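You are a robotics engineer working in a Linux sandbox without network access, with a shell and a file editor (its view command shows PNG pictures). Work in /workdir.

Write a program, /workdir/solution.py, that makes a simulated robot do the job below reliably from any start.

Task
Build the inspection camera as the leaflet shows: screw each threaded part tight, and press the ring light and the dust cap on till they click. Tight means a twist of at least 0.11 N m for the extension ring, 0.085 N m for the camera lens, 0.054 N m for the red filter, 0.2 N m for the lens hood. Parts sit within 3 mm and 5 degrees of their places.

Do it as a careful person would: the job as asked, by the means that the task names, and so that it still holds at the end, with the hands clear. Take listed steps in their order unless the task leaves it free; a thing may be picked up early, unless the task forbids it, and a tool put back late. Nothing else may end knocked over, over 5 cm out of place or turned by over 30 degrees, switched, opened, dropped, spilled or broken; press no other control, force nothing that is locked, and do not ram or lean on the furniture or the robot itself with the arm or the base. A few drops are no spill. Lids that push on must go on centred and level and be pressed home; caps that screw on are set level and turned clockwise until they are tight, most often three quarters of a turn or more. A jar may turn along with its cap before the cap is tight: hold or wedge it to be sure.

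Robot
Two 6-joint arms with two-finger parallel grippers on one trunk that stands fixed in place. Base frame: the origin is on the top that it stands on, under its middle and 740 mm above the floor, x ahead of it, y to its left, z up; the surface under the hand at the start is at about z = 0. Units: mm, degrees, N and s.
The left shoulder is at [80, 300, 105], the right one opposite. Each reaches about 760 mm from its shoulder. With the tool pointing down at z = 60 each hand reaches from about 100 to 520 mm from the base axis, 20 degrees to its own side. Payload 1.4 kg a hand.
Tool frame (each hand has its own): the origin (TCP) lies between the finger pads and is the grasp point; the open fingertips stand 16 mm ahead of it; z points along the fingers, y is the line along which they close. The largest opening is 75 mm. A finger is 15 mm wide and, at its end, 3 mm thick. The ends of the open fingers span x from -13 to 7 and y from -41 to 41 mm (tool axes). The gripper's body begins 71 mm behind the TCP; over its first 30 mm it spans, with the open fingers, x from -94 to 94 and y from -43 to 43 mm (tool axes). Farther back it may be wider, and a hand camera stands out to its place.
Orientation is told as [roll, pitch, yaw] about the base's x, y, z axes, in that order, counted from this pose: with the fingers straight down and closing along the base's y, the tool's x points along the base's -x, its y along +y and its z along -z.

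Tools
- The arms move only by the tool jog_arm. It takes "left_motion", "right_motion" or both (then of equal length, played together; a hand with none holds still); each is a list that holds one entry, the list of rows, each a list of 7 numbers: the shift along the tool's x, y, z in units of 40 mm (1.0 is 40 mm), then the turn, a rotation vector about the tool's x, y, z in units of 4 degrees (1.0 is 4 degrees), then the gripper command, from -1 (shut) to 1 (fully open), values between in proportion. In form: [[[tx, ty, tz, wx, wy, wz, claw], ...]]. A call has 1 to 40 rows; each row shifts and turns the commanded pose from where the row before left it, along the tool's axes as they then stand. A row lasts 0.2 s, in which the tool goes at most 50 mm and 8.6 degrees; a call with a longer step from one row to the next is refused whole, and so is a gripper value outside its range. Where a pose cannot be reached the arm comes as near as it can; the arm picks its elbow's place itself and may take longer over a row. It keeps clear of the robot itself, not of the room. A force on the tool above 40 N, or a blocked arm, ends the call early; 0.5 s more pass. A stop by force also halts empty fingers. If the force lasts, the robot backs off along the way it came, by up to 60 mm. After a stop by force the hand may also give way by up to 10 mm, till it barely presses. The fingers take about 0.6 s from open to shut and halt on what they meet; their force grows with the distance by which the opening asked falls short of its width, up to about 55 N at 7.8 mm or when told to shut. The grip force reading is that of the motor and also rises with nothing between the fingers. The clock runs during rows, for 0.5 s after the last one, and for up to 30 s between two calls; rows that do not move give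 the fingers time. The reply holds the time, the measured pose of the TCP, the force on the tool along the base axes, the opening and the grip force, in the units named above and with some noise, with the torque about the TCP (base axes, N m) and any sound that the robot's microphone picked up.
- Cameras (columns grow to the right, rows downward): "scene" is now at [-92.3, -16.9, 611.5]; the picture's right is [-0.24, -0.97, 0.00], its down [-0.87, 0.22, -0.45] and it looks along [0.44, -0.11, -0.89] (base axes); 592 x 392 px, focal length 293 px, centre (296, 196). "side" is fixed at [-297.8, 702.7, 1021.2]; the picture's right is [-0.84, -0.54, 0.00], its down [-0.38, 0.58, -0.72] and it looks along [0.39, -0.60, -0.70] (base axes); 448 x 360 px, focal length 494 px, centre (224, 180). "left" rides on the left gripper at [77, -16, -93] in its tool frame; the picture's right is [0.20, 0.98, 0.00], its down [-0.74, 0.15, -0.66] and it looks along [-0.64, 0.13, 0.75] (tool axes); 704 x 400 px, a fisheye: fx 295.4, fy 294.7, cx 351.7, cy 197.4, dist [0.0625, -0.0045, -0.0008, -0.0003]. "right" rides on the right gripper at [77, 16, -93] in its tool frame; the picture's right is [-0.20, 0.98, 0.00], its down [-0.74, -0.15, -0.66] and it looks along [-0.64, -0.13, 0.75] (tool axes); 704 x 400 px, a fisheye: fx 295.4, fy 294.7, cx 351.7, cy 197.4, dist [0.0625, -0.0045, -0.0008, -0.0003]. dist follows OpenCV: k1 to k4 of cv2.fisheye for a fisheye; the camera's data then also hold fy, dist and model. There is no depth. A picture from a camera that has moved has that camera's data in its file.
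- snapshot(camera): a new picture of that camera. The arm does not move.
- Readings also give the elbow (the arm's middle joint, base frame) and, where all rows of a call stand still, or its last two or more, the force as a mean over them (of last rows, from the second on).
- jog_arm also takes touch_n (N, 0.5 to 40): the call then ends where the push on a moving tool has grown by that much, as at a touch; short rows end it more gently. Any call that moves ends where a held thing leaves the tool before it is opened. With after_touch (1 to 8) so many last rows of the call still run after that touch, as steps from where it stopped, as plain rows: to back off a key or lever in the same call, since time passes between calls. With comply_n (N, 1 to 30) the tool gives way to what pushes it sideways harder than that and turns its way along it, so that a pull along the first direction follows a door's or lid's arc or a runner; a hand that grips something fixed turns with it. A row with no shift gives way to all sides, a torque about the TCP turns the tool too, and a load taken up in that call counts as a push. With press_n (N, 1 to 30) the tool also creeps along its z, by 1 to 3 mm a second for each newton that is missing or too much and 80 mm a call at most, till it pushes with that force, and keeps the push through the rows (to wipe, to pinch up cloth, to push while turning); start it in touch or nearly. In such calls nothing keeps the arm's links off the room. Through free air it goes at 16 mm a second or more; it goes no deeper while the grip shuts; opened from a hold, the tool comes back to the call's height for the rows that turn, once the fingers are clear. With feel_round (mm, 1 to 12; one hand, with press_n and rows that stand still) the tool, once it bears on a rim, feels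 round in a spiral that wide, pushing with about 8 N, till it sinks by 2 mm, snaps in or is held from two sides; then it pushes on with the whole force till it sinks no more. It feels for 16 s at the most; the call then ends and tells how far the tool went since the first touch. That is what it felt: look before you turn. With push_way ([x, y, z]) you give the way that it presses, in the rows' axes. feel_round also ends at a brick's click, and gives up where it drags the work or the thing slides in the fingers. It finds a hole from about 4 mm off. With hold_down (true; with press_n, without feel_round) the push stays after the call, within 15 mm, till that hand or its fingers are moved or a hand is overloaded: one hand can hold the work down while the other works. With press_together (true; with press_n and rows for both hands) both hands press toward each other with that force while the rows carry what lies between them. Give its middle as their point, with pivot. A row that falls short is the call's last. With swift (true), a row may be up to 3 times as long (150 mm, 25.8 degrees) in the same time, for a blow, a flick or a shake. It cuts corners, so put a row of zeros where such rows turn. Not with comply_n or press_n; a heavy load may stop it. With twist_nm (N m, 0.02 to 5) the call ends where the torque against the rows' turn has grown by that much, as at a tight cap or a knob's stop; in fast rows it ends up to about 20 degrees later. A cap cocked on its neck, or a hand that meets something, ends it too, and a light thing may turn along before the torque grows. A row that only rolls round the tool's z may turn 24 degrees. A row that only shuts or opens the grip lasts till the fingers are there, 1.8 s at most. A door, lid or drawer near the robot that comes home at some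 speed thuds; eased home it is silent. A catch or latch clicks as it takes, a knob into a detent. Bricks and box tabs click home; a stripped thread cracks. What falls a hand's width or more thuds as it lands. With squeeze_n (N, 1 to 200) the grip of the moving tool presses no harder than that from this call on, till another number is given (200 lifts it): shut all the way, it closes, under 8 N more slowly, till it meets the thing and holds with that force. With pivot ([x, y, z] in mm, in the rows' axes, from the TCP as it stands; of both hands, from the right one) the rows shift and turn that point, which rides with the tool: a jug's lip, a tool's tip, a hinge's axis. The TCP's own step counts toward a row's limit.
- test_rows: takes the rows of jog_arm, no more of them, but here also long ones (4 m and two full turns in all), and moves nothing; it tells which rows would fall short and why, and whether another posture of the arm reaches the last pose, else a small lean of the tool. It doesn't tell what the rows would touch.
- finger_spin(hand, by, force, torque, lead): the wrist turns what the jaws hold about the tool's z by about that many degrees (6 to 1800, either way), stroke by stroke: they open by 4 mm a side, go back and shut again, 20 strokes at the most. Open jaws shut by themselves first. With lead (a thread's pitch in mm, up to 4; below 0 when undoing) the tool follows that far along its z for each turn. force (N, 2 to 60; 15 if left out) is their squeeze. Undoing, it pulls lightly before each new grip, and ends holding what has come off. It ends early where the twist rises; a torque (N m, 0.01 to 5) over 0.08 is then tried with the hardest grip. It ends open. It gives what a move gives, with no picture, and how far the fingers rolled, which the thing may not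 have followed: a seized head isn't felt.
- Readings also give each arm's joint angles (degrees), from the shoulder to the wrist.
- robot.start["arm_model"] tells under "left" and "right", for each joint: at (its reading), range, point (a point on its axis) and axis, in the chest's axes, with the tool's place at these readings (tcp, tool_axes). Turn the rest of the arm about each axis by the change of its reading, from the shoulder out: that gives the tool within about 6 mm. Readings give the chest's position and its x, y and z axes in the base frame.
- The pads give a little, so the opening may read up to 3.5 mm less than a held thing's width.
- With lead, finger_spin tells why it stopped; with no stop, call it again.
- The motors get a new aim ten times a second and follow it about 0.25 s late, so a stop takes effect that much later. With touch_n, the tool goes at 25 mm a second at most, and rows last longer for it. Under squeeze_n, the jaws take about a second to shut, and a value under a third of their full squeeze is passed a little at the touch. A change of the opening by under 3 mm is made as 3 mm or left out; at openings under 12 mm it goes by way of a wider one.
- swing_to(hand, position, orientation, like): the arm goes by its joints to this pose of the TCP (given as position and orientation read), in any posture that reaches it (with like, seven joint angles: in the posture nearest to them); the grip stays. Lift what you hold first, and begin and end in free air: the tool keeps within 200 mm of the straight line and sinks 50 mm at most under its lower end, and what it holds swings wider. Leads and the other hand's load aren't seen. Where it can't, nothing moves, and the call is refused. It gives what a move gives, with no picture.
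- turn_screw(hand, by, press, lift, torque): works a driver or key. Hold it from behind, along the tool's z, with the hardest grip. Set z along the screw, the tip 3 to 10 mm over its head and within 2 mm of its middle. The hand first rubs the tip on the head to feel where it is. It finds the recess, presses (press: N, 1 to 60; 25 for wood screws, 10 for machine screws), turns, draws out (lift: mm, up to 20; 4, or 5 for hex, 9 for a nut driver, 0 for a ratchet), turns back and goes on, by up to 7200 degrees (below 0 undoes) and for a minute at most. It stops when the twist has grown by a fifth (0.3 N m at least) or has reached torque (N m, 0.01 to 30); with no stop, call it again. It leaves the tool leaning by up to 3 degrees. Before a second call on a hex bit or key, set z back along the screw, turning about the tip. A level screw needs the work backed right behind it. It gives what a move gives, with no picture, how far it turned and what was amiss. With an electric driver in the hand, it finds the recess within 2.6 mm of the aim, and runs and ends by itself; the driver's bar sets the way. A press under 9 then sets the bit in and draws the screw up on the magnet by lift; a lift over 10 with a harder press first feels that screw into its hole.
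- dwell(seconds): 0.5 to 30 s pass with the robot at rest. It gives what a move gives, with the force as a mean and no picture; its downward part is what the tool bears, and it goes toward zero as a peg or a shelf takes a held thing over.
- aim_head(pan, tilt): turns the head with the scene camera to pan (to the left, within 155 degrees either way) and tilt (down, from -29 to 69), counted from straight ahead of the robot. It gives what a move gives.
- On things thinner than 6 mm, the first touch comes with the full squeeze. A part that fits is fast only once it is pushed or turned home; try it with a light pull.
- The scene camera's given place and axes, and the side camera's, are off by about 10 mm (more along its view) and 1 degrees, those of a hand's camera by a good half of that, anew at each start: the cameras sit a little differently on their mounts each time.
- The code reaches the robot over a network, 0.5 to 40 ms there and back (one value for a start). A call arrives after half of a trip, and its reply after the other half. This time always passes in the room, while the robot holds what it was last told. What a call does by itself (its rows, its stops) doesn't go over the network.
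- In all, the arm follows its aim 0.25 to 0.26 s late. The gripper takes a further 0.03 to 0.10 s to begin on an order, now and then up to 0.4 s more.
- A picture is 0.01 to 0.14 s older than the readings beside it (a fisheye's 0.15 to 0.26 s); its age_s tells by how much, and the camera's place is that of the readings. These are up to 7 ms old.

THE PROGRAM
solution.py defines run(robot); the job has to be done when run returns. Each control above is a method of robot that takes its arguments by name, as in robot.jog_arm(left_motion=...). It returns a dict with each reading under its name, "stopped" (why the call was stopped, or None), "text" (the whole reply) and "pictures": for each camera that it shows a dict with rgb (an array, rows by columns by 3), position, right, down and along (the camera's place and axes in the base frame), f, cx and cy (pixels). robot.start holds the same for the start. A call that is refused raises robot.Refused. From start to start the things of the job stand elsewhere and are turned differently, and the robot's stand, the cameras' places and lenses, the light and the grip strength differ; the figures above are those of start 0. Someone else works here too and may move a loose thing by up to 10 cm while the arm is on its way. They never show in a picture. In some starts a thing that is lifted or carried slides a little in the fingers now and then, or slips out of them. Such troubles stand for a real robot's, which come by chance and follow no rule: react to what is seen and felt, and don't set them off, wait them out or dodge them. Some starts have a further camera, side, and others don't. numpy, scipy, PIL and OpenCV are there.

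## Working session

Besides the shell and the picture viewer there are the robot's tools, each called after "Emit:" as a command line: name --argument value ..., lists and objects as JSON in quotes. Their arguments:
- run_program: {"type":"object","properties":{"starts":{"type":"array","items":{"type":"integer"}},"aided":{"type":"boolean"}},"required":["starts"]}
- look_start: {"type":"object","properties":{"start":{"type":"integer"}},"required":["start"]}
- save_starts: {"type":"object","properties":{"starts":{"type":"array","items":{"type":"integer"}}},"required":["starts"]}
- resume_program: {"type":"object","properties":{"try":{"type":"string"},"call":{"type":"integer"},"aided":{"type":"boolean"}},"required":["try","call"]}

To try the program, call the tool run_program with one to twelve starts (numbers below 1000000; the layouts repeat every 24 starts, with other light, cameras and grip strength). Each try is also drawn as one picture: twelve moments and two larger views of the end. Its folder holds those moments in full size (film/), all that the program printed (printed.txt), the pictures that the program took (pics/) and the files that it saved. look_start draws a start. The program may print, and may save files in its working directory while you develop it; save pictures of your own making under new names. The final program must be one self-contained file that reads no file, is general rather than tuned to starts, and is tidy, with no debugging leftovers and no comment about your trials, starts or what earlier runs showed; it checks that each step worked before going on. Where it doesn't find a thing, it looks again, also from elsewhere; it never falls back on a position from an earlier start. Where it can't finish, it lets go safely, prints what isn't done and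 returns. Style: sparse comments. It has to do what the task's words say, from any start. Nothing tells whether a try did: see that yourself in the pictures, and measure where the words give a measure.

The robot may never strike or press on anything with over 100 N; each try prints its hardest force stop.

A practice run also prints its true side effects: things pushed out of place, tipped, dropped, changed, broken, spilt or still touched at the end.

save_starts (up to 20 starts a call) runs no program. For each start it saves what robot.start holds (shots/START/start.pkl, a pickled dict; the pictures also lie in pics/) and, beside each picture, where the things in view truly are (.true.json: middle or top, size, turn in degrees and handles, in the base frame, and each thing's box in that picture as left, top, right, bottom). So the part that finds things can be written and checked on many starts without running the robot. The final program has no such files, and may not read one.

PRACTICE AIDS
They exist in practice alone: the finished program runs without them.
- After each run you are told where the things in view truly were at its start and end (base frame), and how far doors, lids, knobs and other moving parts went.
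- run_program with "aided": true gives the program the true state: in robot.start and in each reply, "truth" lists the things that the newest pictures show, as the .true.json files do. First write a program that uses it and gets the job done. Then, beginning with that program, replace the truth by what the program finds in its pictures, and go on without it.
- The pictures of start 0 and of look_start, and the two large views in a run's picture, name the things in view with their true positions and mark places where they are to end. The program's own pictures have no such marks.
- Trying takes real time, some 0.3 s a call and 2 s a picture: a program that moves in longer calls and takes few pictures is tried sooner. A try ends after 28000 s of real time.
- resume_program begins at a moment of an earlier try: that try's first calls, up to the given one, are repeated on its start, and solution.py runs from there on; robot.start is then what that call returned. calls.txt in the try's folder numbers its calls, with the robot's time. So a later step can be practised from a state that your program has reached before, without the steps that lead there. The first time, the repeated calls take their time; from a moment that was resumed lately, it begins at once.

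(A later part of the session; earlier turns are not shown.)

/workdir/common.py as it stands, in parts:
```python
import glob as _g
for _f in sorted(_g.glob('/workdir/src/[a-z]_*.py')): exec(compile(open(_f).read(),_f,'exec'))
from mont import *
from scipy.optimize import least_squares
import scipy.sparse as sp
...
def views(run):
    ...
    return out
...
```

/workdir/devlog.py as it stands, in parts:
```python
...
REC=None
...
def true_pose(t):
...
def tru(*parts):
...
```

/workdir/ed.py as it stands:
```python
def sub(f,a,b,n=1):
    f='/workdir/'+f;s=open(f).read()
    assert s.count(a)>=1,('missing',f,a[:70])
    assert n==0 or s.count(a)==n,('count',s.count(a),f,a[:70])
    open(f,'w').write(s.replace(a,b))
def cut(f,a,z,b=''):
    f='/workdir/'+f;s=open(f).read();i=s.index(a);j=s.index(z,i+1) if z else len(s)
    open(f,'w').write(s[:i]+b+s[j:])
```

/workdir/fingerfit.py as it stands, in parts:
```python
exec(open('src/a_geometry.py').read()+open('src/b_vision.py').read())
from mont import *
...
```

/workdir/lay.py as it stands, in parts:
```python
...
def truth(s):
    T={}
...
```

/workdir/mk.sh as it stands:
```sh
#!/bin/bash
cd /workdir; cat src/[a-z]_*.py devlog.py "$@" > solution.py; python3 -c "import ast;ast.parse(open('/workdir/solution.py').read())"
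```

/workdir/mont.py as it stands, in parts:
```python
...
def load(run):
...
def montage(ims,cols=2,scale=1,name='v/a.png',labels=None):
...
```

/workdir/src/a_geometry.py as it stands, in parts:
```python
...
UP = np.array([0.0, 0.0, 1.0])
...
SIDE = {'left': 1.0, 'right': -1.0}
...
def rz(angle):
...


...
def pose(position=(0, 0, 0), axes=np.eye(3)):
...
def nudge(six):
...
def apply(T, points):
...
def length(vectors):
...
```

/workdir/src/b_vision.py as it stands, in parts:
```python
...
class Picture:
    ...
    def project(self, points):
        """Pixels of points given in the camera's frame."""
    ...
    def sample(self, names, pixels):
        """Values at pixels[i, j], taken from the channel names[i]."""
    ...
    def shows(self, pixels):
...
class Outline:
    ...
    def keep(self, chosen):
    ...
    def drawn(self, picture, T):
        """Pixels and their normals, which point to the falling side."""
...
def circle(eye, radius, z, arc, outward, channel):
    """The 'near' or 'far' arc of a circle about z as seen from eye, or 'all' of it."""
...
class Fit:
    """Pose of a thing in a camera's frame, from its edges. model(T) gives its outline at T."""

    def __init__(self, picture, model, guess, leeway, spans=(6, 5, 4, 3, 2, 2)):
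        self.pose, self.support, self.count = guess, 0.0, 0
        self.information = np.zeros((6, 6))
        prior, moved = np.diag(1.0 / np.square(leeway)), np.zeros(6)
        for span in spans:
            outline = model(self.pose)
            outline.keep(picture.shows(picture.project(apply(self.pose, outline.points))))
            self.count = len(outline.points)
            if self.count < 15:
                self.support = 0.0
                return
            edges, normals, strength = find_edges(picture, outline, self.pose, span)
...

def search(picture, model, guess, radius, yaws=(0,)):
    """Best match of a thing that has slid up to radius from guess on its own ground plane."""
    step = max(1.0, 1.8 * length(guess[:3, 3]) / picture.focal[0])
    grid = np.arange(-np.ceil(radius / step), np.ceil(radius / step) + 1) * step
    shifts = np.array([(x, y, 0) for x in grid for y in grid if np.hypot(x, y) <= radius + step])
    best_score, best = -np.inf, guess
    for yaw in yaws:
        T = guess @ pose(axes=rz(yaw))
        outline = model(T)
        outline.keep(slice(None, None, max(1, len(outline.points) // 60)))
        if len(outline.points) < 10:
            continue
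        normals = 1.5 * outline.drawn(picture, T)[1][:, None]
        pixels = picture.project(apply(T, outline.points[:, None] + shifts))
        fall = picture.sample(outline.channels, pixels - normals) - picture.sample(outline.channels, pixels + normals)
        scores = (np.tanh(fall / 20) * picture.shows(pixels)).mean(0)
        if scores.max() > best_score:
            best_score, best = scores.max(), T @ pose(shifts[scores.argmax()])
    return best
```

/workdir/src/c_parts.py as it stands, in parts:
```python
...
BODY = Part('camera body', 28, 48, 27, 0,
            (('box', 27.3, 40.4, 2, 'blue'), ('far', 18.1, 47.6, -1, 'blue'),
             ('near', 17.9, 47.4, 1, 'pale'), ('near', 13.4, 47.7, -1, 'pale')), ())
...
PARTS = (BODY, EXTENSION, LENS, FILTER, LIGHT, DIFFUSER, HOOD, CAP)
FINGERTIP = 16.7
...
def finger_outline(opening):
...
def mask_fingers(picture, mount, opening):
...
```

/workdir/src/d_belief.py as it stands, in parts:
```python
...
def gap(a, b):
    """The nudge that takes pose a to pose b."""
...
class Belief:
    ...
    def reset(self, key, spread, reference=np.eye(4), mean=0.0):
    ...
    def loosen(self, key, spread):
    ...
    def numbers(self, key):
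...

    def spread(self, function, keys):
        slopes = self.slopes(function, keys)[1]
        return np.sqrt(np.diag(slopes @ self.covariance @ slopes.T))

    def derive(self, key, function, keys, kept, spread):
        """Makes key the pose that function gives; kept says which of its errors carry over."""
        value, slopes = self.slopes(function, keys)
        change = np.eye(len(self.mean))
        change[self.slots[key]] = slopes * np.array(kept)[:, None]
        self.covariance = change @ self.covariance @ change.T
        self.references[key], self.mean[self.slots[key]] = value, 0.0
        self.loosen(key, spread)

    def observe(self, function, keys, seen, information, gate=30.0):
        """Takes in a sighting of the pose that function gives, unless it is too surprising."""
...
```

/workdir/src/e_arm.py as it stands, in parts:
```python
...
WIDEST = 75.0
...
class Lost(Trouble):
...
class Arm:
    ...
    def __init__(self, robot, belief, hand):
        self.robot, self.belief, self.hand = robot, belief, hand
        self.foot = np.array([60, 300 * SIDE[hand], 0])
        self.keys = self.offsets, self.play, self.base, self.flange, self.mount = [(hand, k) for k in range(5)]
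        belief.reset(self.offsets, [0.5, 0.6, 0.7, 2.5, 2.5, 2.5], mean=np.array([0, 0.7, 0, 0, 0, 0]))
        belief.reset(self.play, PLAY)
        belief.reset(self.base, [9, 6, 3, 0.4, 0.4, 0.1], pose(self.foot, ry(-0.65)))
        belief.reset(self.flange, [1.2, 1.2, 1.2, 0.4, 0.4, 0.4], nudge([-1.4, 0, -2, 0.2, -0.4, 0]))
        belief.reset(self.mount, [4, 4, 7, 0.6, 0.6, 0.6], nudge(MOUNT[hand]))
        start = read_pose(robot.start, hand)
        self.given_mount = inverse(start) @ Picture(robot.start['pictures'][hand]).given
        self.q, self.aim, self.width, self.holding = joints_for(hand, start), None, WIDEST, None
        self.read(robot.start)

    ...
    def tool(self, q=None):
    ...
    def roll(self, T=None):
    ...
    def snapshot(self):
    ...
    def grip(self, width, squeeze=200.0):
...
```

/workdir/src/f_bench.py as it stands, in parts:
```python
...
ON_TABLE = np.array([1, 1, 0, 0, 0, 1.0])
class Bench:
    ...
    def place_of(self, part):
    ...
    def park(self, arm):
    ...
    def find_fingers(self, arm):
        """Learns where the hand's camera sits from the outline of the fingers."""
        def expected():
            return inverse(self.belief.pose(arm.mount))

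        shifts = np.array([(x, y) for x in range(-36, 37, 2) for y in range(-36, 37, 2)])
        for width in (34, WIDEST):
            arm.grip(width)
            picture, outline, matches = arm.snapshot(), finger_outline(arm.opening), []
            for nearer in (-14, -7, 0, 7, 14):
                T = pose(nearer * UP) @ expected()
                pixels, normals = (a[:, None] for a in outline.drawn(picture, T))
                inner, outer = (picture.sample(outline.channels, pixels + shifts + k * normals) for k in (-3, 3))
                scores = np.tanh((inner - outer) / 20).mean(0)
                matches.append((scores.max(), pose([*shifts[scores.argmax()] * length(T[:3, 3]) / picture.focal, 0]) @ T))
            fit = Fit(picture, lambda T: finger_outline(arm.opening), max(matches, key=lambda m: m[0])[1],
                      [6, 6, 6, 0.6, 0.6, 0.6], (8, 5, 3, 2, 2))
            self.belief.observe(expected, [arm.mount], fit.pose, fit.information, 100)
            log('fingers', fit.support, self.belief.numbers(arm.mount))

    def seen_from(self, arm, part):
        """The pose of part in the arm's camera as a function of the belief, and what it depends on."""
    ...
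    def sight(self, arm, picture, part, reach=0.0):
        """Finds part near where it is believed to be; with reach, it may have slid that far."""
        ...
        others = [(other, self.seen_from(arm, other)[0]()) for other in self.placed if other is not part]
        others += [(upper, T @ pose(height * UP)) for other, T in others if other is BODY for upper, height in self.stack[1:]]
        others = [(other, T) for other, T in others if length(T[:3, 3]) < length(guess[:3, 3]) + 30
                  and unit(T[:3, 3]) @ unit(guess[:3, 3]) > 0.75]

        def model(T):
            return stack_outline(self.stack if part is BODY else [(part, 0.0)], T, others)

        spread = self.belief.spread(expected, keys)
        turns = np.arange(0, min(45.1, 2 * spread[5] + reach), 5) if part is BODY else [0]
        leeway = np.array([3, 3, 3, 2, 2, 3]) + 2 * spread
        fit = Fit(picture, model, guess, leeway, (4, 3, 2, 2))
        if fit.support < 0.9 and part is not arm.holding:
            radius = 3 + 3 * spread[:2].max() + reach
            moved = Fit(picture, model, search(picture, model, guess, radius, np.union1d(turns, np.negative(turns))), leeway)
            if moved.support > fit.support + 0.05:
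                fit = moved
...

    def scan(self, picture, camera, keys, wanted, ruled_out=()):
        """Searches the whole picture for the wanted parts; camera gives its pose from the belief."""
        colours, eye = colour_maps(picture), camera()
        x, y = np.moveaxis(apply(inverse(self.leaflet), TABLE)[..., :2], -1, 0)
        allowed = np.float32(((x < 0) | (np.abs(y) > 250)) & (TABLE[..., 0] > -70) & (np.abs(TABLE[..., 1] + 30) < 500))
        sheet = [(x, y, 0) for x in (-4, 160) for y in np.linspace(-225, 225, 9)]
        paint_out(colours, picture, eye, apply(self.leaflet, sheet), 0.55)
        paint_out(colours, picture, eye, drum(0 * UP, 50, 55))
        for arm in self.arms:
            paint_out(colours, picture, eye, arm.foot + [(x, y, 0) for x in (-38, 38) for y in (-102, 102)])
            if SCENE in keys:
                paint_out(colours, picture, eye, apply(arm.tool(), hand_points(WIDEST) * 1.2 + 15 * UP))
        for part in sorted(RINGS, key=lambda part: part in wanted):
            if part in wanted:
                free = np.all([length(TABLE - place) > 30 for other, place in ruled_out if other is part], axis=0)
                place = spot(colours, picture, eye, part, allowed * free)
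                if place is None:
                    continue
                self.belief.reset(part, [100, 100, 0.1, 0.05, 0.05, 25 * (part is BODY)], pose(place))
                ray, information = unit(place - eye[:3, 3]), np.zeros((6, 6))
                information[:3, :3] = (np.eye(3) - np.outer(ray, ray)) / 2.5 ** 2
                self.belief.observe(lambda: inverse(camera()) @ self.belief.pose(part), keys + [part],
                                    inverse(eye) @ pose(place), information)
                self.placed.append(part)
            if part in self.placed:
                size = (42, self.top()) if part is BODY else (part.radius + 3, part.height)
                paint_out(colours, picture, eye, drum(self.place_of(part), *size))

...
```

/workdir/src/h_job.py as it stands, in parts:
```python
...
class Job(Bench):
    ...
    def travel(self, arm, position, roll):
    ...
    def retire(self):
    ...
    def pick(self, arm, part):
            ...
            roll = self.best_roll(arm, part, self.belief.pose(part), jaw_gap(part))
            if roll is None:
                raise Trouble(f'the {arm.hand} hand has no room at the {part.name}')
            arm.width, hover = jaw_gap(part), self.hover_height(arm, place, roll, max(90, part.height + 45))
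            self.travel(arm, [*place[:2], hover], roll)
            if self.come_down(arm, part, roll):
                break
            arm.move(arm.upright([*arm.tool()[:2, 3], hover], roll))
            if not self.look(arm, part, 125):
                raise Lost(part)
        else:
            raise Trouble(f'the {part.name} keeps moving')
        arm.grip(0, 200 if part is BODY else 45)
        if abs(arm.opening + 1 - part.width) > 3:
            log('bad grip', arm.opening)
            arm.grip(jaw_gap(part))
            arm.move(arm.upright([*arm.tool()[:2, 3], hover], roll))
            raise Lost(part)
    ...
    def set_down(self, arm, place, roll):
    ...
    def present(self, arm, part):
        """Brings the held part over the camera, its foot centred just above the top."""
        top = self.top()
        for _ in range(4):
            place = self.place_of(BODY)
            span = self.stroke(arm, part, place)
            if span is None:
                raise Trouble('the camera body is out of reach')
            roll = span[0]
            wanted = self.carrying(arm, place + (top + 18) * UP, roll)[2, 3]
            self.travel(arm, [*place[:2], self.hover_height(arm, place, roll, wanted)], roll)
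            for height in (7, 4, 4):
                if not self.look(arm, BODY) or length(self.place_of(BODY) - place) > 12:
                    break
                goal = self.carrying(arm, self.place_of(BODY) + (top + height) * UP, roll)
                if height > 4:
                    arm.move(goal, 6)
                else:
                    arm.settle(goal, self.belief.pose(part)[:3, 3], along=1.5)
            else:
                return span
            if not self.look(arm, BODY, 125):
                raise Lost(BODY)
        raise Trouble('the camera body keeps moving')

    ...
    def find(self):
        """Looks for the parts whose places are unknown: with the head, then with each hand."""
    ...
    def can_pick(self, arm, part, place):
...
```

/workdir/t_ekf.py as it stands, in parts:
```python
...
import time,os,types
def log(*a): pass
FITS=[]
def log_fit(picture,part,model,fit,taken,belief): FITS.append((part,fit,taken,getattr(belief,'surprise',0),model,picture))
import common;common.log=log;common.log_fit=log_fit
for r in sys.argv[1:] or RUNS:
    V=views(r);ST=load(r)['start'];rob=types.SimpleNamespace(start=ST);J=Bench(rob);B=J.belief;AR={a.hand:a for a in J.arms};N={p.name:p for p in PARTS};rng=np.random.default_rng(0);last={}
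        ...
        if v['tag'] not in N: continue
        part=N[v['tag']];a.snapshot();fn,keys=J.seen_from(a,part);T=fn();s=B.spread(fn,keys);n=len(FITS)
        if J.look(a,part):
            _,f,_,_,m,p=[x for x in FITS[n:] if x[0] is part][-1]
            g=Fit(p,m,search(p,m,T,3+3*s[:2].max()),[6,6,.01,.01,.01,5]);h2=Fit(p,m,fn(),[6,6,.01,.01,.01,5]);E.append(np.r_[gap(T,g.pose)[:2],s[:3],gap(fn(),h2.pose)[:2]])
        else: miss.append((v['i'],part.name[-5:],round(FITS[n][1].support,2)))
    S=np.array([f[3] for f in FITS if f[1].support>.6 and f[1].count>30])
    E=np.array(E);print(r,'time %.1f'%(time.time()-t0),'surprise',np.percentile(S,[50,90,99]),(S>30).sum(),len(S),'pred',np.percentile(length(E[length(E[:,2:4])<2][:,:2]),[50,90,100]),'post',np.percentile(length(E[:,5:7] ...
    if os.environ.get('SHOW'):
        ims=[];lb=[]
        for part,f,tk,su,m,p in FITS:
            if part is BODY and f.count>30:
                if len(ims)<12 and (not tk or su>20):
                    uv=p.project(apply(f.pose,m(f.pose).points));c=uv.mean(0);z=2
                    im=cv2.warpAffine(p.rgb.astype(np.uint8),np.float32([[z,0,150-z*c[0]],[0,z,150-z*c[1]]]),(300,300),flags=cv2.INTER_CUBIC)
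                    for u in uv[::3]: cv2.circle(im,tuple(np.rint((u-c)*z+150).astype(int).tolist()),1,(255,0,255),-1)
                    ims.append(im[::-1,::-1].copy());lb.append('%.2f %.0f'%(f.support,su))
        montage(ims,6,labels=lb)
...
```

View /workdir/v/a.png

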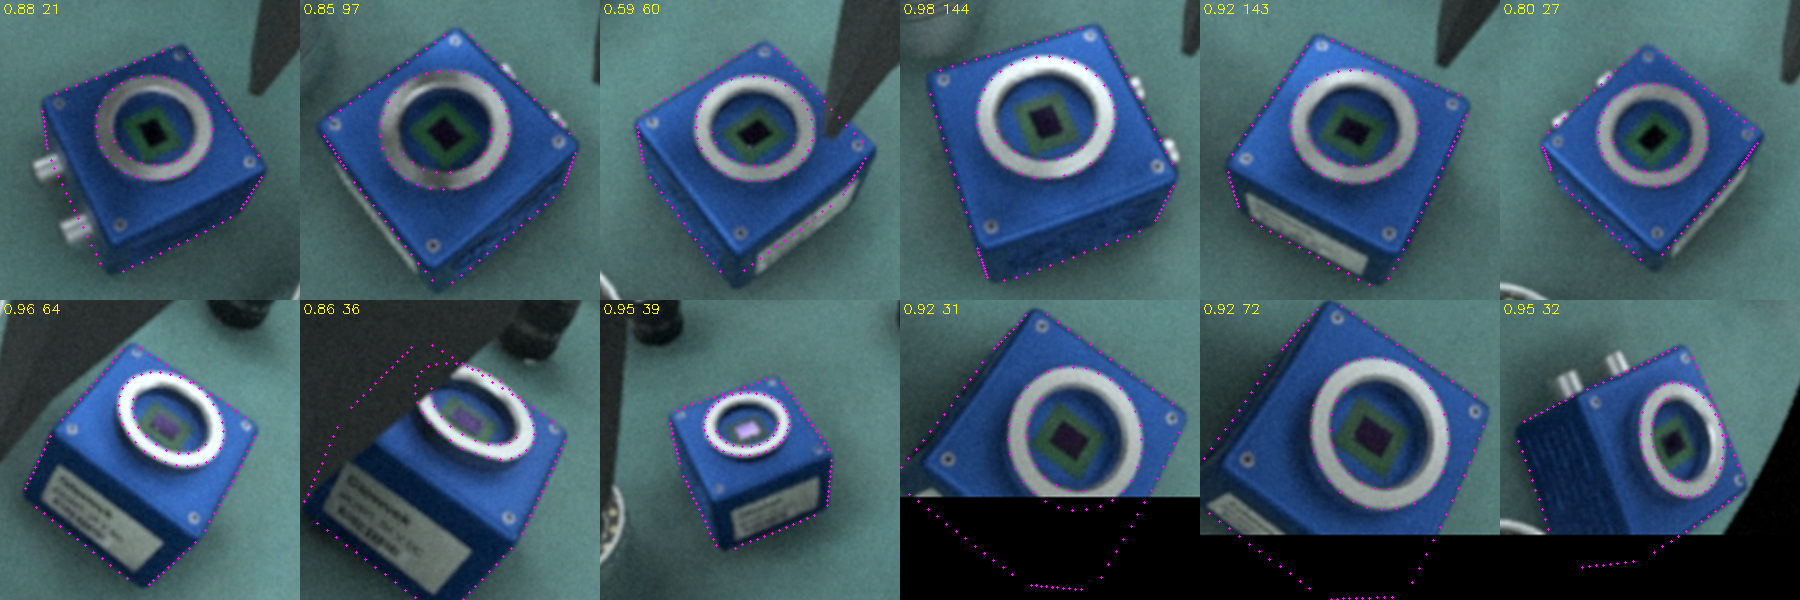

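```bash
cd /workdir; sed -i 's/^import common;.*/&\n_i=Picture.__init__\ndef _n(s,d):\n    _i(s,d);s.focal=s.focal*float(os.environ.get("FS",1));s.centre=s.centre+eval(os.environ.get("CS","0"))\nPicture.__init__=_n/' t_ekf.py; export OMP_NUM_THREADS=1; (for f in 0.985 1.015; do FS=$f python3 t_ekf.py 7.1 | cut -c1-90; done) > o1 & (for f in "(0,4)" "(0,-4)" "(4,0)"; do CS=$f python3 t_ekf.py 7.1| cut -c1-90; done) >o2; wait; cat o1 o2; python3 - <<'E'
import pickle
for s in (0,1,3,4,13,15,17):
    d=pickle.load(open(f'/workdir/shots/{s}/start.pkl','rb'))
    for h in('left','right'):
        p=d['pictures'][h];print(s,h,p['f'],p['fy'],p['cx'],p['cy'],p['dist'])
E
```

```text
7.1 time 13.0 surprise [ 11.34  53.63 133.2 ] 27 133 pred [0.93 2.16 4.23] post [0.18 0.38
7.1 time 11.0 surprise [ 4.19 16.01 66.44] 6 128 pred [0.82 1.52 3.04] post [0.12 0.23 0.3
7.1 time 12.4 surprise [ 10.03  57.22 165.34] 28 130 pred [1.01 2.83 3.99] post [0.15 0.42
7.1 time 10.3 surprise [ 3.03 15.35 78.26] 7 130 pred [0.86 1.41 3.14] post [0.11 0.21 0.3
7.1 time 11.3 surprise [  8.22  48.14 147.08] 25 129 pred [0.93 2.97 3.89] post [0.17 0.36
0 left 295.4 294.7 351.7 197.4 [ 0.0625 -0.0045 -0.0008 -0.0003]
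0 right 295.4 294.7 351.7 197.4 [ 0.0625 -0.0045 -0.0008 -0.0003]
1 left 295.4 294.7 351.7 197.4 [ 0.0625 -0.0045 -0.0008 -0.0003]
1 right 295.4 294.7 351.7 197.4 [ 0.0625 -0.0045 -0.0008 -0.0003]
3 left 295.4 294.7 351.7 197.4 [ 0.0625 -0.0045 -0.0008 -0.0003]
3 right 295.4 294.7 351.7 197.4 [ 0.0625 -0.0045 -0.0008 -0.0003]
4 left 295.4 294.7 351.7 197.4 [ 0.0625 -0.0045 -0.0008 -0.0003]
4 right 295.4 294.7 351.7 197.4 [ 0.0625 -0.0045 -0.0008 -0.0003]
13 left 295.4 294.7 351.7 197.4 [ 0.0625 -0.0045 -0.0008 -0.0003]
13 right 295.4 294.7 351.7 197.4 [ 0.0625 -0.0045 -0.0008 -0.0003]
15 left 295.4 294.7 351.7 197.4 [ 0.0625 -0.0045 -0.0008 -0.0003]
15 right 295.4 294.7 351.7 197.4 [ 0.0625 -0.0045 -0.0008 -0.0003]
17 left 295.4 294.7 351.7 197.4 [ 0.0625 -0.0045 -0.0008 -0.0003]
17 right 295.4 294.7 351.7 197.4 [ 0.0625 -0.0045 -0.0008 -0.0003]
```

```bash
cd /workdir; export OMP_NUM_THREADS=1; sed -i 's/^def log(\*a): pass/def log(*a): os.environ.get("V") and print(*a)/' t_ekf.py; V=1 python3 t_ekf.py 7.1 | cut -c1-120 & V=1 CS="(0,-4)" python3 t_ekf.py 7.1 >o2; wait; cut -c1-120 o2;  grep fingers runs/011_start1/printed.txt
```

```text
fingers 0.8762376237623762 [-0.91  3.15 -1.14  0.03  0.18  0.07]
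fingers 0.8762376237623762 [-0.89  3.26 -1.56  0.04  0.17  0.13]
fingers 0.8712871287128713 [-2.27  0.46 21.78 -0.2  -0.26 -0.17]
fingers 0.8861386138613861 [-2.23  0.43 21.58 -0.25 -0.28 -0.15]
7.1 time 11.8 surprise [  7.18  50.85 129.32] 24 131 pred [0.84 2.06 3.77] post [0.14 0.28 0.36] [(20, ' body', np.float
fingers 0.8861386138613861 [-0.83  2.29 -0.99  0.39  0.14  0.05]
fingers 0.8811881188118812 [-0.82  2.58 -1.5   0.5   0.14  0.09]
fingers 0.8712871287128713 [-2.32 -0.15 21.89  0.21 -0.23 -0.14]
fingers 0.8861386138613861 [-2.28 -0.1  21.63  0.23 -0.25 -0.13]
7.1 time 12.6 surprise [ 3.03 15.35 78.26] 7 130 pred [0.86 1.41 3.14] post [0.11 0.21 0.33] [(20, ' body', np.float64(0
c3 fingers 0.90 [-0.97 3.14 -1.84 -0.04 0.22 0.12]
c5 fingers 0.87 [-1.00 3.30 -1.74 0.05 0.22 0.14]
c8 fingers 0.88 [-2.39 0.53 21.60 -0.16 -0.20 -0.19]
c10 fingers 0.87 [-2.33 0.49 21.56 -0.20 -0.24 -0.19]
<run_path>.Dropped: the extension ring slipped out of the fingers
```

```bash
cd /workdir; export OMP_NUM_THREADS=1; python3 - <<'E'
from ed import *
sub('t_ekf.py',"def log_fit(picture,part,model,fit,taken,belief): FITS","""def log_fit(picture,part,model,fit,taken,belief):
    if os.environ.get('V') and len(FITS)<int(os.environ['V']) and fit.count>30: print(h[0],v['i'],part.name[:9],'%.2f'%fit.support,fit.count,'%.0f'%belief.surprise,gap(fit.pose,J.seen_from(a,part)[0]()),fit.pose[:3,3].round(),B.numbers(a.offsets)[3:])
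    FITS""")
E
V=26 python3 t_ekf.py 7.1 | cut -c1-150 | tail -n +5
```

```text
l 11 ring ligh 0.97 197 92 [-2.73  9.25 -2.01  5.04 -1.44  0.02] [ 49. -39. 225.] [ 3.66 -2.42  0.33]
l 11 lens hood 0.83 113 25 [-0.61  4.6  -5.79  1.15  4.21 -2.23] [-184. -126.  138.] [ 3.79 -1.68  2.36]
l 13 camera bo 0.68 330 18 [ 1.44 -0.37  0.36 -0.12 -1.6  -0.21] [-14. -65. 189.] [ 3.54 -2.27  3.23]
l 13 diffuser  0.98 186 65 [ 3.32 -1.52 -0.53 -0.96 -4.6   0.  ] [-209.  -37.  192.] [ 3.54 -2.27  3.23]
l 13 extension 0.91 96 34 [-2.8  -4.07 -8.59  2.36  2.55 -0.06] [ 83. -97. 163.] [ 3.54 -2.27  3.23]
l 13 ring ligh 0.98 123 81 [-0.04  6.2  -3.51  4.18 -0.83 -0.02] [ 60. -31. 213.] [ 3.54 -2.27  3.23]
l 13 lens hood 0.81 104 23 [-1.23  4.23 -6.16  0.4   5.26  0.37] [-173. -121.  127.] [ 3.57 -1.98  2.87]
l 17 camera bo 0.88 332 21 [-0.06  0.22 -0.54  0.49  0.3  -0.14] [-18. -78. 214.] [ 2.68 -0.63  1.83]
l 17 extension 0.94 95 36 [ 1.65 -5.97 -1.23  0.66  0.18  0.  ] [-121.  -76.  217.] [ 2.68 -0.63  1.83]
l 17 camera le 0.91 111 4 [-0.16  0.76  1.17  0.59 -0.14 -0.19] [ 103. -123.  174.] [ 2.64 -0.5   1.98]
l 17 ring ligh 1.00 160 5 [-1.54 -0.08 -1.78  0.41  0.78 -0.29] [ -73. -129.  166.] [ 2.43 -0.64  2.23]
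l 20 camera bo 0.85 331 97 [-3.9   2.17 -3.22  0.61  3.14  0.08] [ -6. -75. 197.] [ 2.43 -0.64  2.23]
l 20 extension 0.93 95 18 [-1.9  -2.31 -5.73  1.58  1.13  0.26] [  94. -100.  182.] [ 2.36 -0.39  1.92]
l 20 ring ligh 0.98 122 60 [ 0.92  5.94 -2.15  3.59 -0.28 -0.01] [ 66. -35. 231.] [ 2.36 -0.39  1.92]
l 23 camera bo 0.59 318 60 [ 0.63 -0.63  3.1  -1.71 -0.98 -0.22] [-29. -62. 216.] [ 2.36 -0.39  1.92]
l 23 camera le 0.96 80 55 [ 1.82 -2.79  5.37  0.97  0.14 -0.  ] [ 48.  18. 287.] [ 2.36 -0.39  1.92]
l 23 ring ligh 1.00 187 42 [ 5.31  0.89 -2.9   0.74 -2.46  0.01] [  30. -116.  171.] [ 2.36 -0.39  1.92]
l 23 dust cap 1.00 117 29 [ 0.41  0.3   0.09  1.13 -2.48 -0.34] [140. -68. 224.] [ 2.3  -0.33  2.28]
l 26 camera bo 0.98 332 144 [-4.52  4.18 -4.57  2.57  2.88 -0.3 ] [ -6. -81. 184.] [ 2.3  -0.33  2.28]
l 26 diffuser  0.98 130 16 [ 2.25 -2.79 -3.18 -0.09 -3.01 -0.11] [-199. -112.  147.] [ 2.26 -0.27  2.38]
l 26 extension 0.98 96 9 [-1.62 -2.03 -3.81  1.12  1.23  0.04] [ 96. -78. 193.] [ 2.21 -0.14  2.34]
l 26 camera le 0.97 122 18 [ 1.01  0.41 -0.2   1.23 -0.79 -0.16] [-133.  -45.  217.] [ 2.14 -0.26  2.45]
l 26 ring ligh 0.99 141 39 [ 1.51  0.51  0.65  2.08  0.19 -0.  ] [ 42. -28. 242.] [ 2.14 -0.26  2.45]
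l 29 camera bo 0.92 333 143 [-1.71  4.35 -4.55  2.56  2.13 -0.14] [-24. -83. 195.] [ 2.14 -0.26  2.45]
fingers 0.8712871287128713 [-2.27  0.46 21.78 -0.2  -0.26 -0.17]
fingers 0.8861386138613861 [-2.23  0.43 21.58 -0.25 -0.28 -0.15]
7.1 time 13.0 surprise [  7.18  50.85 129.32] 24 131 pred [0.84 2.06 3.77] post [0.14 0.28 0.36] [(20, ' body', np.float64(0.85)), (23, ' body', np.fl
```

```bash
cd /workdir; cat > p1.py <<'E'
from ed import *
cut('src/b_vision.py',"def search(",None,'''def search(picture, model, guess, covariance, yaws=(0,)):
    """Best match among the likeliest poses for each shift of a thing in the picture."""
    def middle(six):
        return picture.project(apply(guess @ nudge(six), centre))

    centre = model(guess).points.mean(0)
    slopes = np.column_stack([middle(d / 2) - middle(-d / 2) for d in np.eye(6)])
    precision = np.linalg.inv(slopes @ covariance @ slopes.T)
    shifts = np.mgrid[-90:91:2, -90:91:2].reshape(2, -1).T
    shifts = shifts[((shifts @ precision) * shifts).sum(1) < 3.5 ** 2]
    likeliest, matches = covariance @ slopes.T @ precision, []
    for yaw in yaws:
        turned = pose(axes=rz(yaw))
        outline = model(guess @ turned)
        outline.keep(slice(None, None, max(1, len(outline.points) // 60)))
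        pixels, normals = (a[:, None] for a in outline.drawn(picture, guess @ turned))
        pixels = pixels + sum(shift[:, None] * (outline.drawn(picture, guess @ nudge(six) @ turned)[0][:, None] - pixels)
                              for shift, six in zip(shifts.T, likeliest.T))
        inner, outer = (picture.sample(outline.channels, pixels + k * normals) for k in (-2, 2))
        scores = (np.tanh((inner - outer) / 20) * picture.shows(pixels)).mean(0)
        matches.append((scores.max(), guess @ nudge(likeliest @ shifts[scores.argmax()]) @ turned))
    return max(matches, key=lambda match: match[0])[1]

''')
sub('src/b_vision.py',"guess, leeway, spans=(6, 5, 4, 3, 2, 2))","guess, covariance, spans=(6, 6, 5, 4, 3, 2, 2))")
sub('src/b_vision.py',"np.diag(1.0 / np.square(leeway)), np.zeros(6)","np.linalg.inv(covariance), np.zeros(6)")
cut('src/d_belief.py',"    def spread(","    def derive",'''    def doubt(self, function, keys):
        slopes = self.slopes(function, keys)[1]
        return slopes @ self.covariance @ slopes.T

''')
cut('src/f_bench.py',"        shifts = np.array([(x, y) for x in range(-36","            log('fingers'",'''        def model(T):
            return finger_outline(arm.opening)

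        for width in (34, WIDEST):
            arm.grip(width)
            picture, doubt = arm.snapshot(), np.diag(np.square([5, 5, 5, 0.6, 0.6, 0.6]))
            fit = max((Fit(picture, model, search(picture, model, pose(nearer * UP) @ expected(), doubt), doubt)
                       for nearer in (-18, -9, 0, 9, 18)), key=lambda fit: fit.support)
            self.belief.observe(expected, [arm.mount], fit.pose, fit.information, 100)
''')
cut('src/f_bench.py',"        spread = self.belief.spread(","    def scan(",'''        doubt = self.belief.doubt(expected, keys) + np.diag(np.square(reach / 3 * self.freedom(part)))
        spread, leeway = np.sqrt(np.diag(doubt)), 2 * doubt + np.diag(np.square([2, 2, 2, 1.5, 1.5, 3]))
        fit = Fit(picture, model, guess, leeway, (4, 3, 2, 2))
        if fit.support < 0.88 and fit.count > 15 and part is not arm.holding:
            turns = np.arange(0, min(45.1, 2 * spread[5]), 5) if part is BODY else [0]
            start = search(picture, model, guess, doubt + np.diag(ON_TABLE), np.union1d(turns, np.negative(turns)))
            fit = max(fit, Fit(picture, model, start, leeway), key=lambda fit: fit.support)
        taken = False
        if fit.count > 30 and fit.support > (0.8 if spread[:3].max() > 3 + reach / 3 else 0.6):
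            information = fit.information / (1 + 8 * max(0.0, 0.85 - fit.support)) ** 2
            taken = self.belief.observe(expected, keys, fit.pose, information, 20)
            if not taken and (reach or fit.support > 0.85) and part is not arm.holding:
                self.belief.loosen(part, max(reach, 2) * self.freedom(part))
                self.belief.loosen(arm.offsets, [0.1, 0.1, 0.1, 0.4, 0.4, 0.4])
                taken = self.belief.observe(expected, keys, fit.pose, information, 60)
        log_fit(picture, part, model, fit, taken, self.belief)
        return taken

    def freedom(self, part):
        return ON_TABLE * [1, 1, 0, 0, 0, part is BODY]

    def look(self, arm, target, reach=6.0):
        picture = arm.snapshot()
        mask_fingers(picture, self.belief.pose(arm.mount), arm.opening)
        if arm.holding:
            self.sight(arm, picture, arm.holding)
        found = target is arm.holding or self.sight(arm, picture, target, reach)
        for part in self.placed:
            centre = self.seen_from(arm, part)[0]()[:3, 3]
            if part not in (target, arm.holding) and length(centre) < 290 and picture.shows(picture.project(centre)):
                self.sight(arm, picture, part)
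        return found or self.sight(arm, picture, target, reach)

''')
sub('t_ekf.py',"s=B.spread(fn,keys)","D=B.doubt(fn,keys);s=np.sqrt(np.diag(D))")
sub('t_ekf.py',"g=Fit(p,m,search(p,m,T,3+3*s[:2].max()),[6,6,.01,.01,.01,5]);h2=Fit(p,m,fn(),[6,6,.01,.01,.01,5])","L=np.diag(np.square([3,3,.01,.01,.01,5]));g=Fit(p,m,search(p,m,T,L),L);h2=Fit(p,m,fn(),L)")
sub('src/e_arm.py',"[4, 4, 7, 0.6","[4, 4, 9, 0.6")
E
python3 p1.py;  export OMP_NUM_THREADS=1; (python3 t_ekf.py 7.1 7.3 7.4 & python3 t_ekf.py 7.13 7.15 7.17; wait) 2>&1 | tail -20
```

```text
7.13 time 10.1 surprise [ 2.15  8.45 15.35] 0 118 pred [0.69 2.97 4.1 ] post [0.09 0.22 2.92] []
7.15 time 11.0 surprise [ 2.39  8.37 16.69] 0 164 pred [0.98 1.85 2.57] post [0.14 0.31 4.28] []
7.17 time 10.3 surprise [ 2.07  7.3  20.62] 1 131 pred [0.61 1.27 1.93] post [0.13 0.29 4.92] [(11, ' body', np.float64(0.29)), (13, ' body', 0.0), (20, ' body', 0.0), (70, ' body', 0.0)]
7.1 time 12.1 surprise [ 2.38 10.79 31.82] 2 133 pred [0.83 1.73 3.41] post [0.09 0.39 6.09] []
7.3 time 9.5 surprise [1.57 5.49 9.95] 0 113 pred [0.5  1.27 4.62] post [0.08 0.18 0.24] []
7.4 time 12.3 surprise [ 2.47  7.96 31.65] 3 155 pred [0.94 2.08 4.94] post [0.08 0.28 4.89] []
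```

```bash
cd /workdir; python3 - <<'E'
from ed import *
cut('t_ekf.py',"    if os.environ.get('SHOW'):",None,'''if os.environ.get('SHOW'):
    ims=[];lb=[]
    for part,f,tk,su,m,p in BAD[:12]:
        uv=p.project(apply(f.pose,m(f.pose).points));c=uv.mean(0);z=2
        im=cv2.warpAffine(p.rgb.astype(np.uint8),np.float32([[z,0,150-z*c[0]],[0,z,150-z*c[1]]]),(300,300),flags=cv2.INTER_CUBIC)
        for u in uv[::3]: cv2.circle(im,tuple(np.rint((u-c)*z+150).astype(int).tolist()),1,(255,0,255),-1)
        ims.append(im[::-1,::-1].copy());lb.append('%.2f %.0f %s'%(f.support,su,tk))
    montage(ims,6,labels=lb)
''')
sub('t_ekf.py',"FITS=[]","FITS=[];BAD=[]")
sub('t_ekf.py',"        else: miss.append(","            if length(E[-1][5:7])>1: BAD.append([x for x in FITS[n:] if x[0] is part][-1])\n        else: BAD.append(FITS[n]);miss.append(")
E
export OMP_NUM_THREADS=1; SHOW=1 python3 t_ekf.py 7.17 7.1 7.4 7.15 | cut -c1-20
```

```text
7.17 time 11.0 surpr
7.1 time 10.1 surpri
7.4 time 10.4 surpri
7.15 time 9.0 surpri
```

View /workdir/v/a.png

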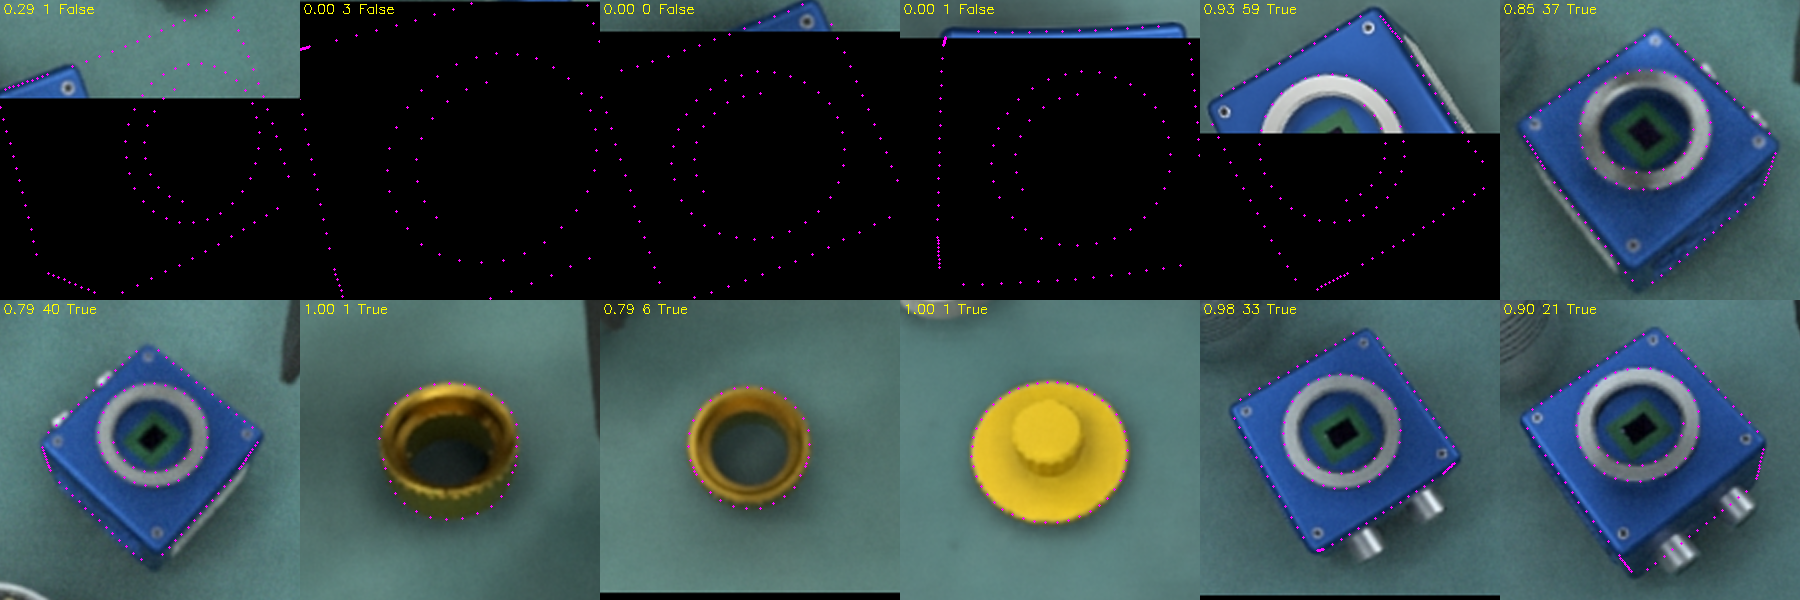

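```bash
cd /workdir; python3 - <<'E'
from ed import *
sub('src/f_bench.py',"        found = target is arm.holding or self.sight(arm, picture, target, reach)\n","")
sub('src/f_bench.py',"        return found or self.sight","        return target is arm.holding or self.sight")
sub('src/f_bench.py',"self.belief.loosen(arm.offsets, [0.1, 0.1, 0.1, 0.4, 0.4, 0.4])","self.belief.loosen(arm.offsets, np.array([0.1, 0.1, 0.1, 0.4, 0.4, 0.4]) * bool(reach))")
sub('src/h_job.py',"""            if not self.look(arm, part, 125):
                raise Lost(part)""","""            if not self.look(arm, part, 30):
                raise Lost(part)""")
sub('src/h_job.py',"self.look(arm, BODY, 125)","self.look(arm, BODY, 30)")
E
cat > e10.py <<'E'
def seed(job,robot,part):
    job.retire();robot.snapshot(camera='scene');t=robot.truth[part.name]
    if part in job.placed: job.placed.remove(part)
    job.belief.reset(part,[8,8,.1,.05,.05,8*(part is BODY)],true_pose(t));job.placed.append(part)
    return t['tilt']<5
def main(robot):
    job=Job(robot);rng=np.random.default_rng(0)
    for arm in job.arms: job.park(arm);job.find_fingers(arm)
    job.find()
    log('SPOT',[(p.name[-5:],round(float(length(job.place_of(p)-true_pose(robot.truth[p.name])[:3,3])))) for p in PARTS if p.name in robot.truth])
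    for part in PARTS[1:]:
        for k in range(2):
            try:
                home=job.place_of(part);arms=[a for a in job.arms if job.can_pick(a,part,home)]
                if not arms: log('NOARM',part.name,home);break
                arm=min(arms,key=lambda a:length(home-a.foot));job.pick(arm,part);roll=arm.roll()
                def rep(tag):
                    job.look(arm,part);t=robot.truth[part.name];T=arm.tool()
                    log('HELD',part.name[-5:],tag,T[:3,:3].T@(np.array(t['centre'])+off-apply(T,[0,0,part.grip+FINGERTIP-part.height/2])),t['tilt'],arm.opening)
                off=job.gauge;rep('up')
                for j in range(3):
                    try: job.travel(arm,arm.foot+rz(-SIDE[arm.hand]*rng.uniform(0,60))@[rng.uniform(220,320),0,rng.uniform(110,150)],rng.uniform(-100,100))
                    except Lost: raise
                    except Trouble: continue
                    rep(j)
                job.set_down(arm,home,roll);break
            except Trouble as e:
                robot.dwell(seconds=2);ok=seed(job,robot,part);log('TROUBLE',e,'tool',arm.tool()[:3,3],tru(part))
                if not ok: break
    job.retire()
_g=Job.come_down
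def come_down(self,arm,part,roll):
    ok=_g(self,arm,part,roll);self.gauge=self.place_of(part)-true_pose(REC.truth[part.name])[:3,3];return ok
Job.come_down=come_down
E
./mk.sh e10.py; export OMP_NUM_THREADS=1; (python3 t_ekf.py 7.1 7.4 & python3 t_ekf.py 7.13 7.15; wait) 2>&1 | tail -20
```

```text
7.13 time 10.4 surprise [ 3.01  9.71 18.7 ] 0 117 pred [0.73 3.   3.98] post [0.1  0.28 0.5 ] []
7.15 time 10.6 surprise [ 2.41  8.78 22.39] 1 164 pred [0.92 2.24 3.73] post [0.13 0.27 0.54] []
7.1 time 10.5 surprise [ 2.58 13.28 96.39] 4 133 pred [0.93 1.36 3.74] post [0.08 0.22 0.37] []
7.4 time 11.5 surprise [ 2.74 10.94 22.95] 1 156 pred [0.84 2.34 6.32] post [0.07 0.21 0.5 ] []
```

Emit:
run_program --starts '[1,3,5,6,7,9]' --aided true

```text
start 1: the program ran to its end; ended at 365 s after 216 calls; force stops 0; side effects: none; picture: runs/013_start1/film.png
truly, at the start (base frame, mm): camera body middle [252.0, 6.0, 24.0], turned -109.0 degrees; diffuser ring middle [368.0, -150.0, 6.0], turned 34.0 degrees; extension ring middle [173.0, 75.0, 8.0], turned -133.0 degrees; camera lens middle [377.0, -34.0, 19.0], turned 10.0 degrees; red filter middle [260.0, 250.0, 6.0], turned -70.0 degrees; ring light middle [256.0, 96.0, 29.0], turned -53.0 degrees; lens hood middle [256.0, -167.0, 11.0], turned -143.0 degrees; dust cap middle [388.0, 105.0, 10.0], turned -41.0 degrees; leaflet middle [564.0, -11.0, 133.0], turned -88.0 degrees
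truly, at the end (base frame, mm): camera body middle [252.0, 6.0, 24.0], turned -109.0 degrees; diffuser ring middle [369.0, -150.0, 6.0], turned 34.0 degrees; extension ring middle [177.0, 89.0, 8.0], turned -130.0 degrees; camera lens middle [288.0, -56.0, 16.0], turned -84.0 degrees; red filter middle [259.0, 249.0, 6.0], turned -70.0 degrees; ring light middle [251.0, 95.0, 29.0], turned -63.0 degrees; lens hood middle [257.0, -167.0, 11.0], turned -143.0 degrees; dust cap middle [387.0, 107.0, 10.0], turned -43.0 degrees

start 3: the program ran to its end; ended at 419 s after 240 calls; force stops 0; side effects: none; picture: runs/013_start3/film.png
truly, at the start (base frame, mm): camera body middle [147.0, -59.0, 24.0], turned -84.0 degrees; diffuser ring middle [337.0, -222.0, 6.0], turned -43.0 degrees; extension ring middle [353.0, 204.0, 8.0], turned -16.0 degrees; camera lens middle [223.0, 209.0, 19.0], turned 4.0 degrees; red filter middle [159.0, 214.0, 6.0], turned -178.0 degrees; ring light middle [333.0, -85.0, 29.0], turned -64.0 degrees; lens hood middle [223.0, 94.0, 11.0], turned -133.0 degrees; dust cap middle [225.0, 1.0, 10.0], turned 90.0 degrees; leaflet middle [526.0, 46.0, 133.0], turned -90.0 degrees
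truly, at the end (base frame, mm): camera body middle [147.0, -59.0, 24.0], turned -84.0 degrees; diffuser ring middle [336.0, -222.0, 6.0], turned -43.0 degrees; extension ring middle [354.0, 224.0, 8.0], turned -12.0 degrees; camera lens middle [221.0, 210.0, 19.0], turned 3.0 degrees; red filter middle [159.0, 214.0, 6.0], turned -178.0 degrees; ring light middle [262.0, -121.0, 29.0], turned -166.0 degrees; lens hood middle [217.0, 98.0, 11.0], turned -133.0 degrees; dust cap middle [221.0, 5.0, 10.0], turned 90.0 degrees

start 5: the program ran to its end; ended at 379 s after 212 calls; force stops 0; side effects: none; picture: runs/013_start5/film.png
truly, at the start (base frame, mm): camera body middle [120.0, -11.0, 24.0], turned -96.0 degrees; diffuser ring middle [154.0, -184.0, 6.0], turned -24.0 degrees; extension ring middle [301.0, 85.0, 8.0], turned 147.0 degrees; camera lens middle [142.0, -99.0, 19.0], turned 24.0 degrees; red filter middle [309.0, 184.0, 6.0], turned -28.0 degrees; ring light middle [245.0, -6.0, 29.0], turned 8.0 degrees; lens hood middle [127.0, 109.0, 11.0], turned 65.0 degrees; dust cap middle [184.0, 292.0, 10.0], turned -78.0 degrees; leaflet middle [497.0, -80.0, 133.0], turned -98.0 degrees
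truly, at the end (base frame, mm): camera body middle [120.0, -11.0, 24.0], turned -96.0 degrees; diffuser ring middle [153.0, -184.0, 6.0], turned -25.0 degrees; extension ring middle [335.0, 114.0, 8.0], turned 154.0 degrees; camera lens middle [128.0, -103.0, 19.0], turned 27.0 degrees; red filter middle [307.0, 185.0, 6.0], turned -27.0 degrees; ring light middle [221.0, -87.0, 29.0], turned 36.0 degrees; lens hood middle [126.0, 110.0, 11.0], turned 65.0 degrees; dust cap middle [184.0, 292.0, 10.0], turned -78.0 degrees; leaflet middle [497.0, -80.0, 133.0], turned -98.0 degrees

start 6: the program ran to its end; ended at 359 s after 219 calls; force stops 0; side effects: none; picture: runs/013_start6/film.png
truly, at the start (base frame, mm): camera body middle [211.0, -147.0, 24.0], turned 159.0 degrees; diffuser ring middle [306.0, -173.0, 6.0], turned -93.0 degrees; extension ring middle [127.0, 131.0, 8.0], turned -81.0 degrees; camera lens middle [393.0, 132.0, 19.0], turned 18.0 degrees; red filter middle [261.0, 133.0, 6.0], turned -8.0 degrees; ring light middle [389.0, -297.0, 29.0], turned 105.0 degrees; lens hood middle [299.0, 56.0, 11.0], turned -59.0 degrees; dust cap middle [389.0, -39.0, 10.0], turned -114.0 degrees; leaflet middle [565.0, -77.0, 133.0], turned -91.0 degrees
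truly, at the end (base frame, mm): camera body middle [211.0, -147.0, 24.0], turned 159.0 degrees; diffuser ring middle [308.0, -174.0, 6.0], turned -92.0 degrees; extension ring middle [128.0, 134.0, 8.0], turned -80.0 degrees; camera lens middle [393.0, 133.0, 19.0], turned 17.0 degrees; red filter middle [262.0, 134.0, 6.0], turned -8.0 degrees; ring light middle [419.0, -368.0, 29.0], turned 100.0 degrees; lens hood middle [299.0, 55.0, 11.0], turned -59.0 degrees; dust cap middle [388.0, -40.0, 10.0], turned -114.0 degrees

start 7: the program ran to its end; ended at 386 s after 229 calls; force stops 0; side effects: none; picture: runs/013_start7/film.png
truly, at the start (base frame, mm): camera body middle [271.0, 188.0, 24.0], turned -176.0 degrees; diffuser ring middle [284.0, -26.0, 6.0], turned 125.0 degrees; extension ring middle [365.0, 97.0, 8.0], turned -116.0 degrees; camera lens middle [284.0, -181.0, 19.0], turned -140.0 degrees; red filter middle [149.0, 87.0, 6.0], turned -143.0 degrees; ring light middle [182.0, -21.0, 29.0], turned -23.0 degrees; lens hood middle [283.0, -337.0, 11.0], turned 9.0 degrees; dust cap middle [405.0, -11.0, 10.0], turned -145.0 degrees; leaflet middle [572.0, -69.0, 133.0], turned -92.0 degrees
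truly, at the end (base frame, mm): camera body middle [307.0, 152.0, 24.0], turned -175.0 degrees; diffuser ring middle [283.0, -27.0, 6.0], turned 124.0 degrees; extension ring middle [374.0, 100.0, 8.0], turned -116.0 degrees; camera lens middle [278.0, -184.0, 19.0], turned -141.0 degrees; red filter middle [150.0, 87.0, 6.0], turned -143.0 degrees; ring light middle [181.0, -22.0, 29.0], turned -23.0 degrees; lens hood middle [282.0, -337.0, 11.0], turned 9.0 degrees; dust cap middle [402.0, -13.0, 10.0], turned -146.0 degrees

start 9: the program ran to its end; ended at 377 s after 225 calls; force stops 0; side effects: none; picture: runs/013_start9/film.png
truly, at the start (base frame, mm): camera body middle [293.0, -320.0, 24.0], turned -16.0 degrees; diffuser ring middle [401.0, -29.0, 6.0], turned 101.0 degrees; extension ring middle [230.0, -215.0, 8.0], turned 57.0 degrees; camera lens middle [357.0, -142.0, 19.0], turned -110.0 degrees; red filter middle [256.0, -122.0, 6.0], turned 106.0 degrees; ring light middle [87.0, -90.0, 29.0], turned 136.0 degrees; lens hood middle [233.0, -47.0, 11.0], turned 106.0 degrees; dust cap middle [214.0, 65.0, 10.0], turned -76.0 degrees; leaflet middle [573.0, -101.0, 133.0], turned -88.0 degrees
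truly, at the end (base frame, mm): camera body middle [293.0, -320.0, 24.0], turned -16.0 degrees; diffuser ring middle [401.0, -28.0, 6.0], turned 101.0 degrees; extension ring middle [238.0, -206.0, 8.0], turned 58.0 degrees; camera lens middle [356.0, -140.0, 19.0], turned -109.0 degrees; red filter middle [257.0, -121.0, 6.0], turned 105.0 degrees; ring light middle [88.0, -86.0, 29.0], turned 138.0 degrees; lens hood middle [320.0, -26.0, 11.0], turned 110.0 degrees; dust cap middle [215.0, 66.0, 10.0], turned -75.0 degrees
```

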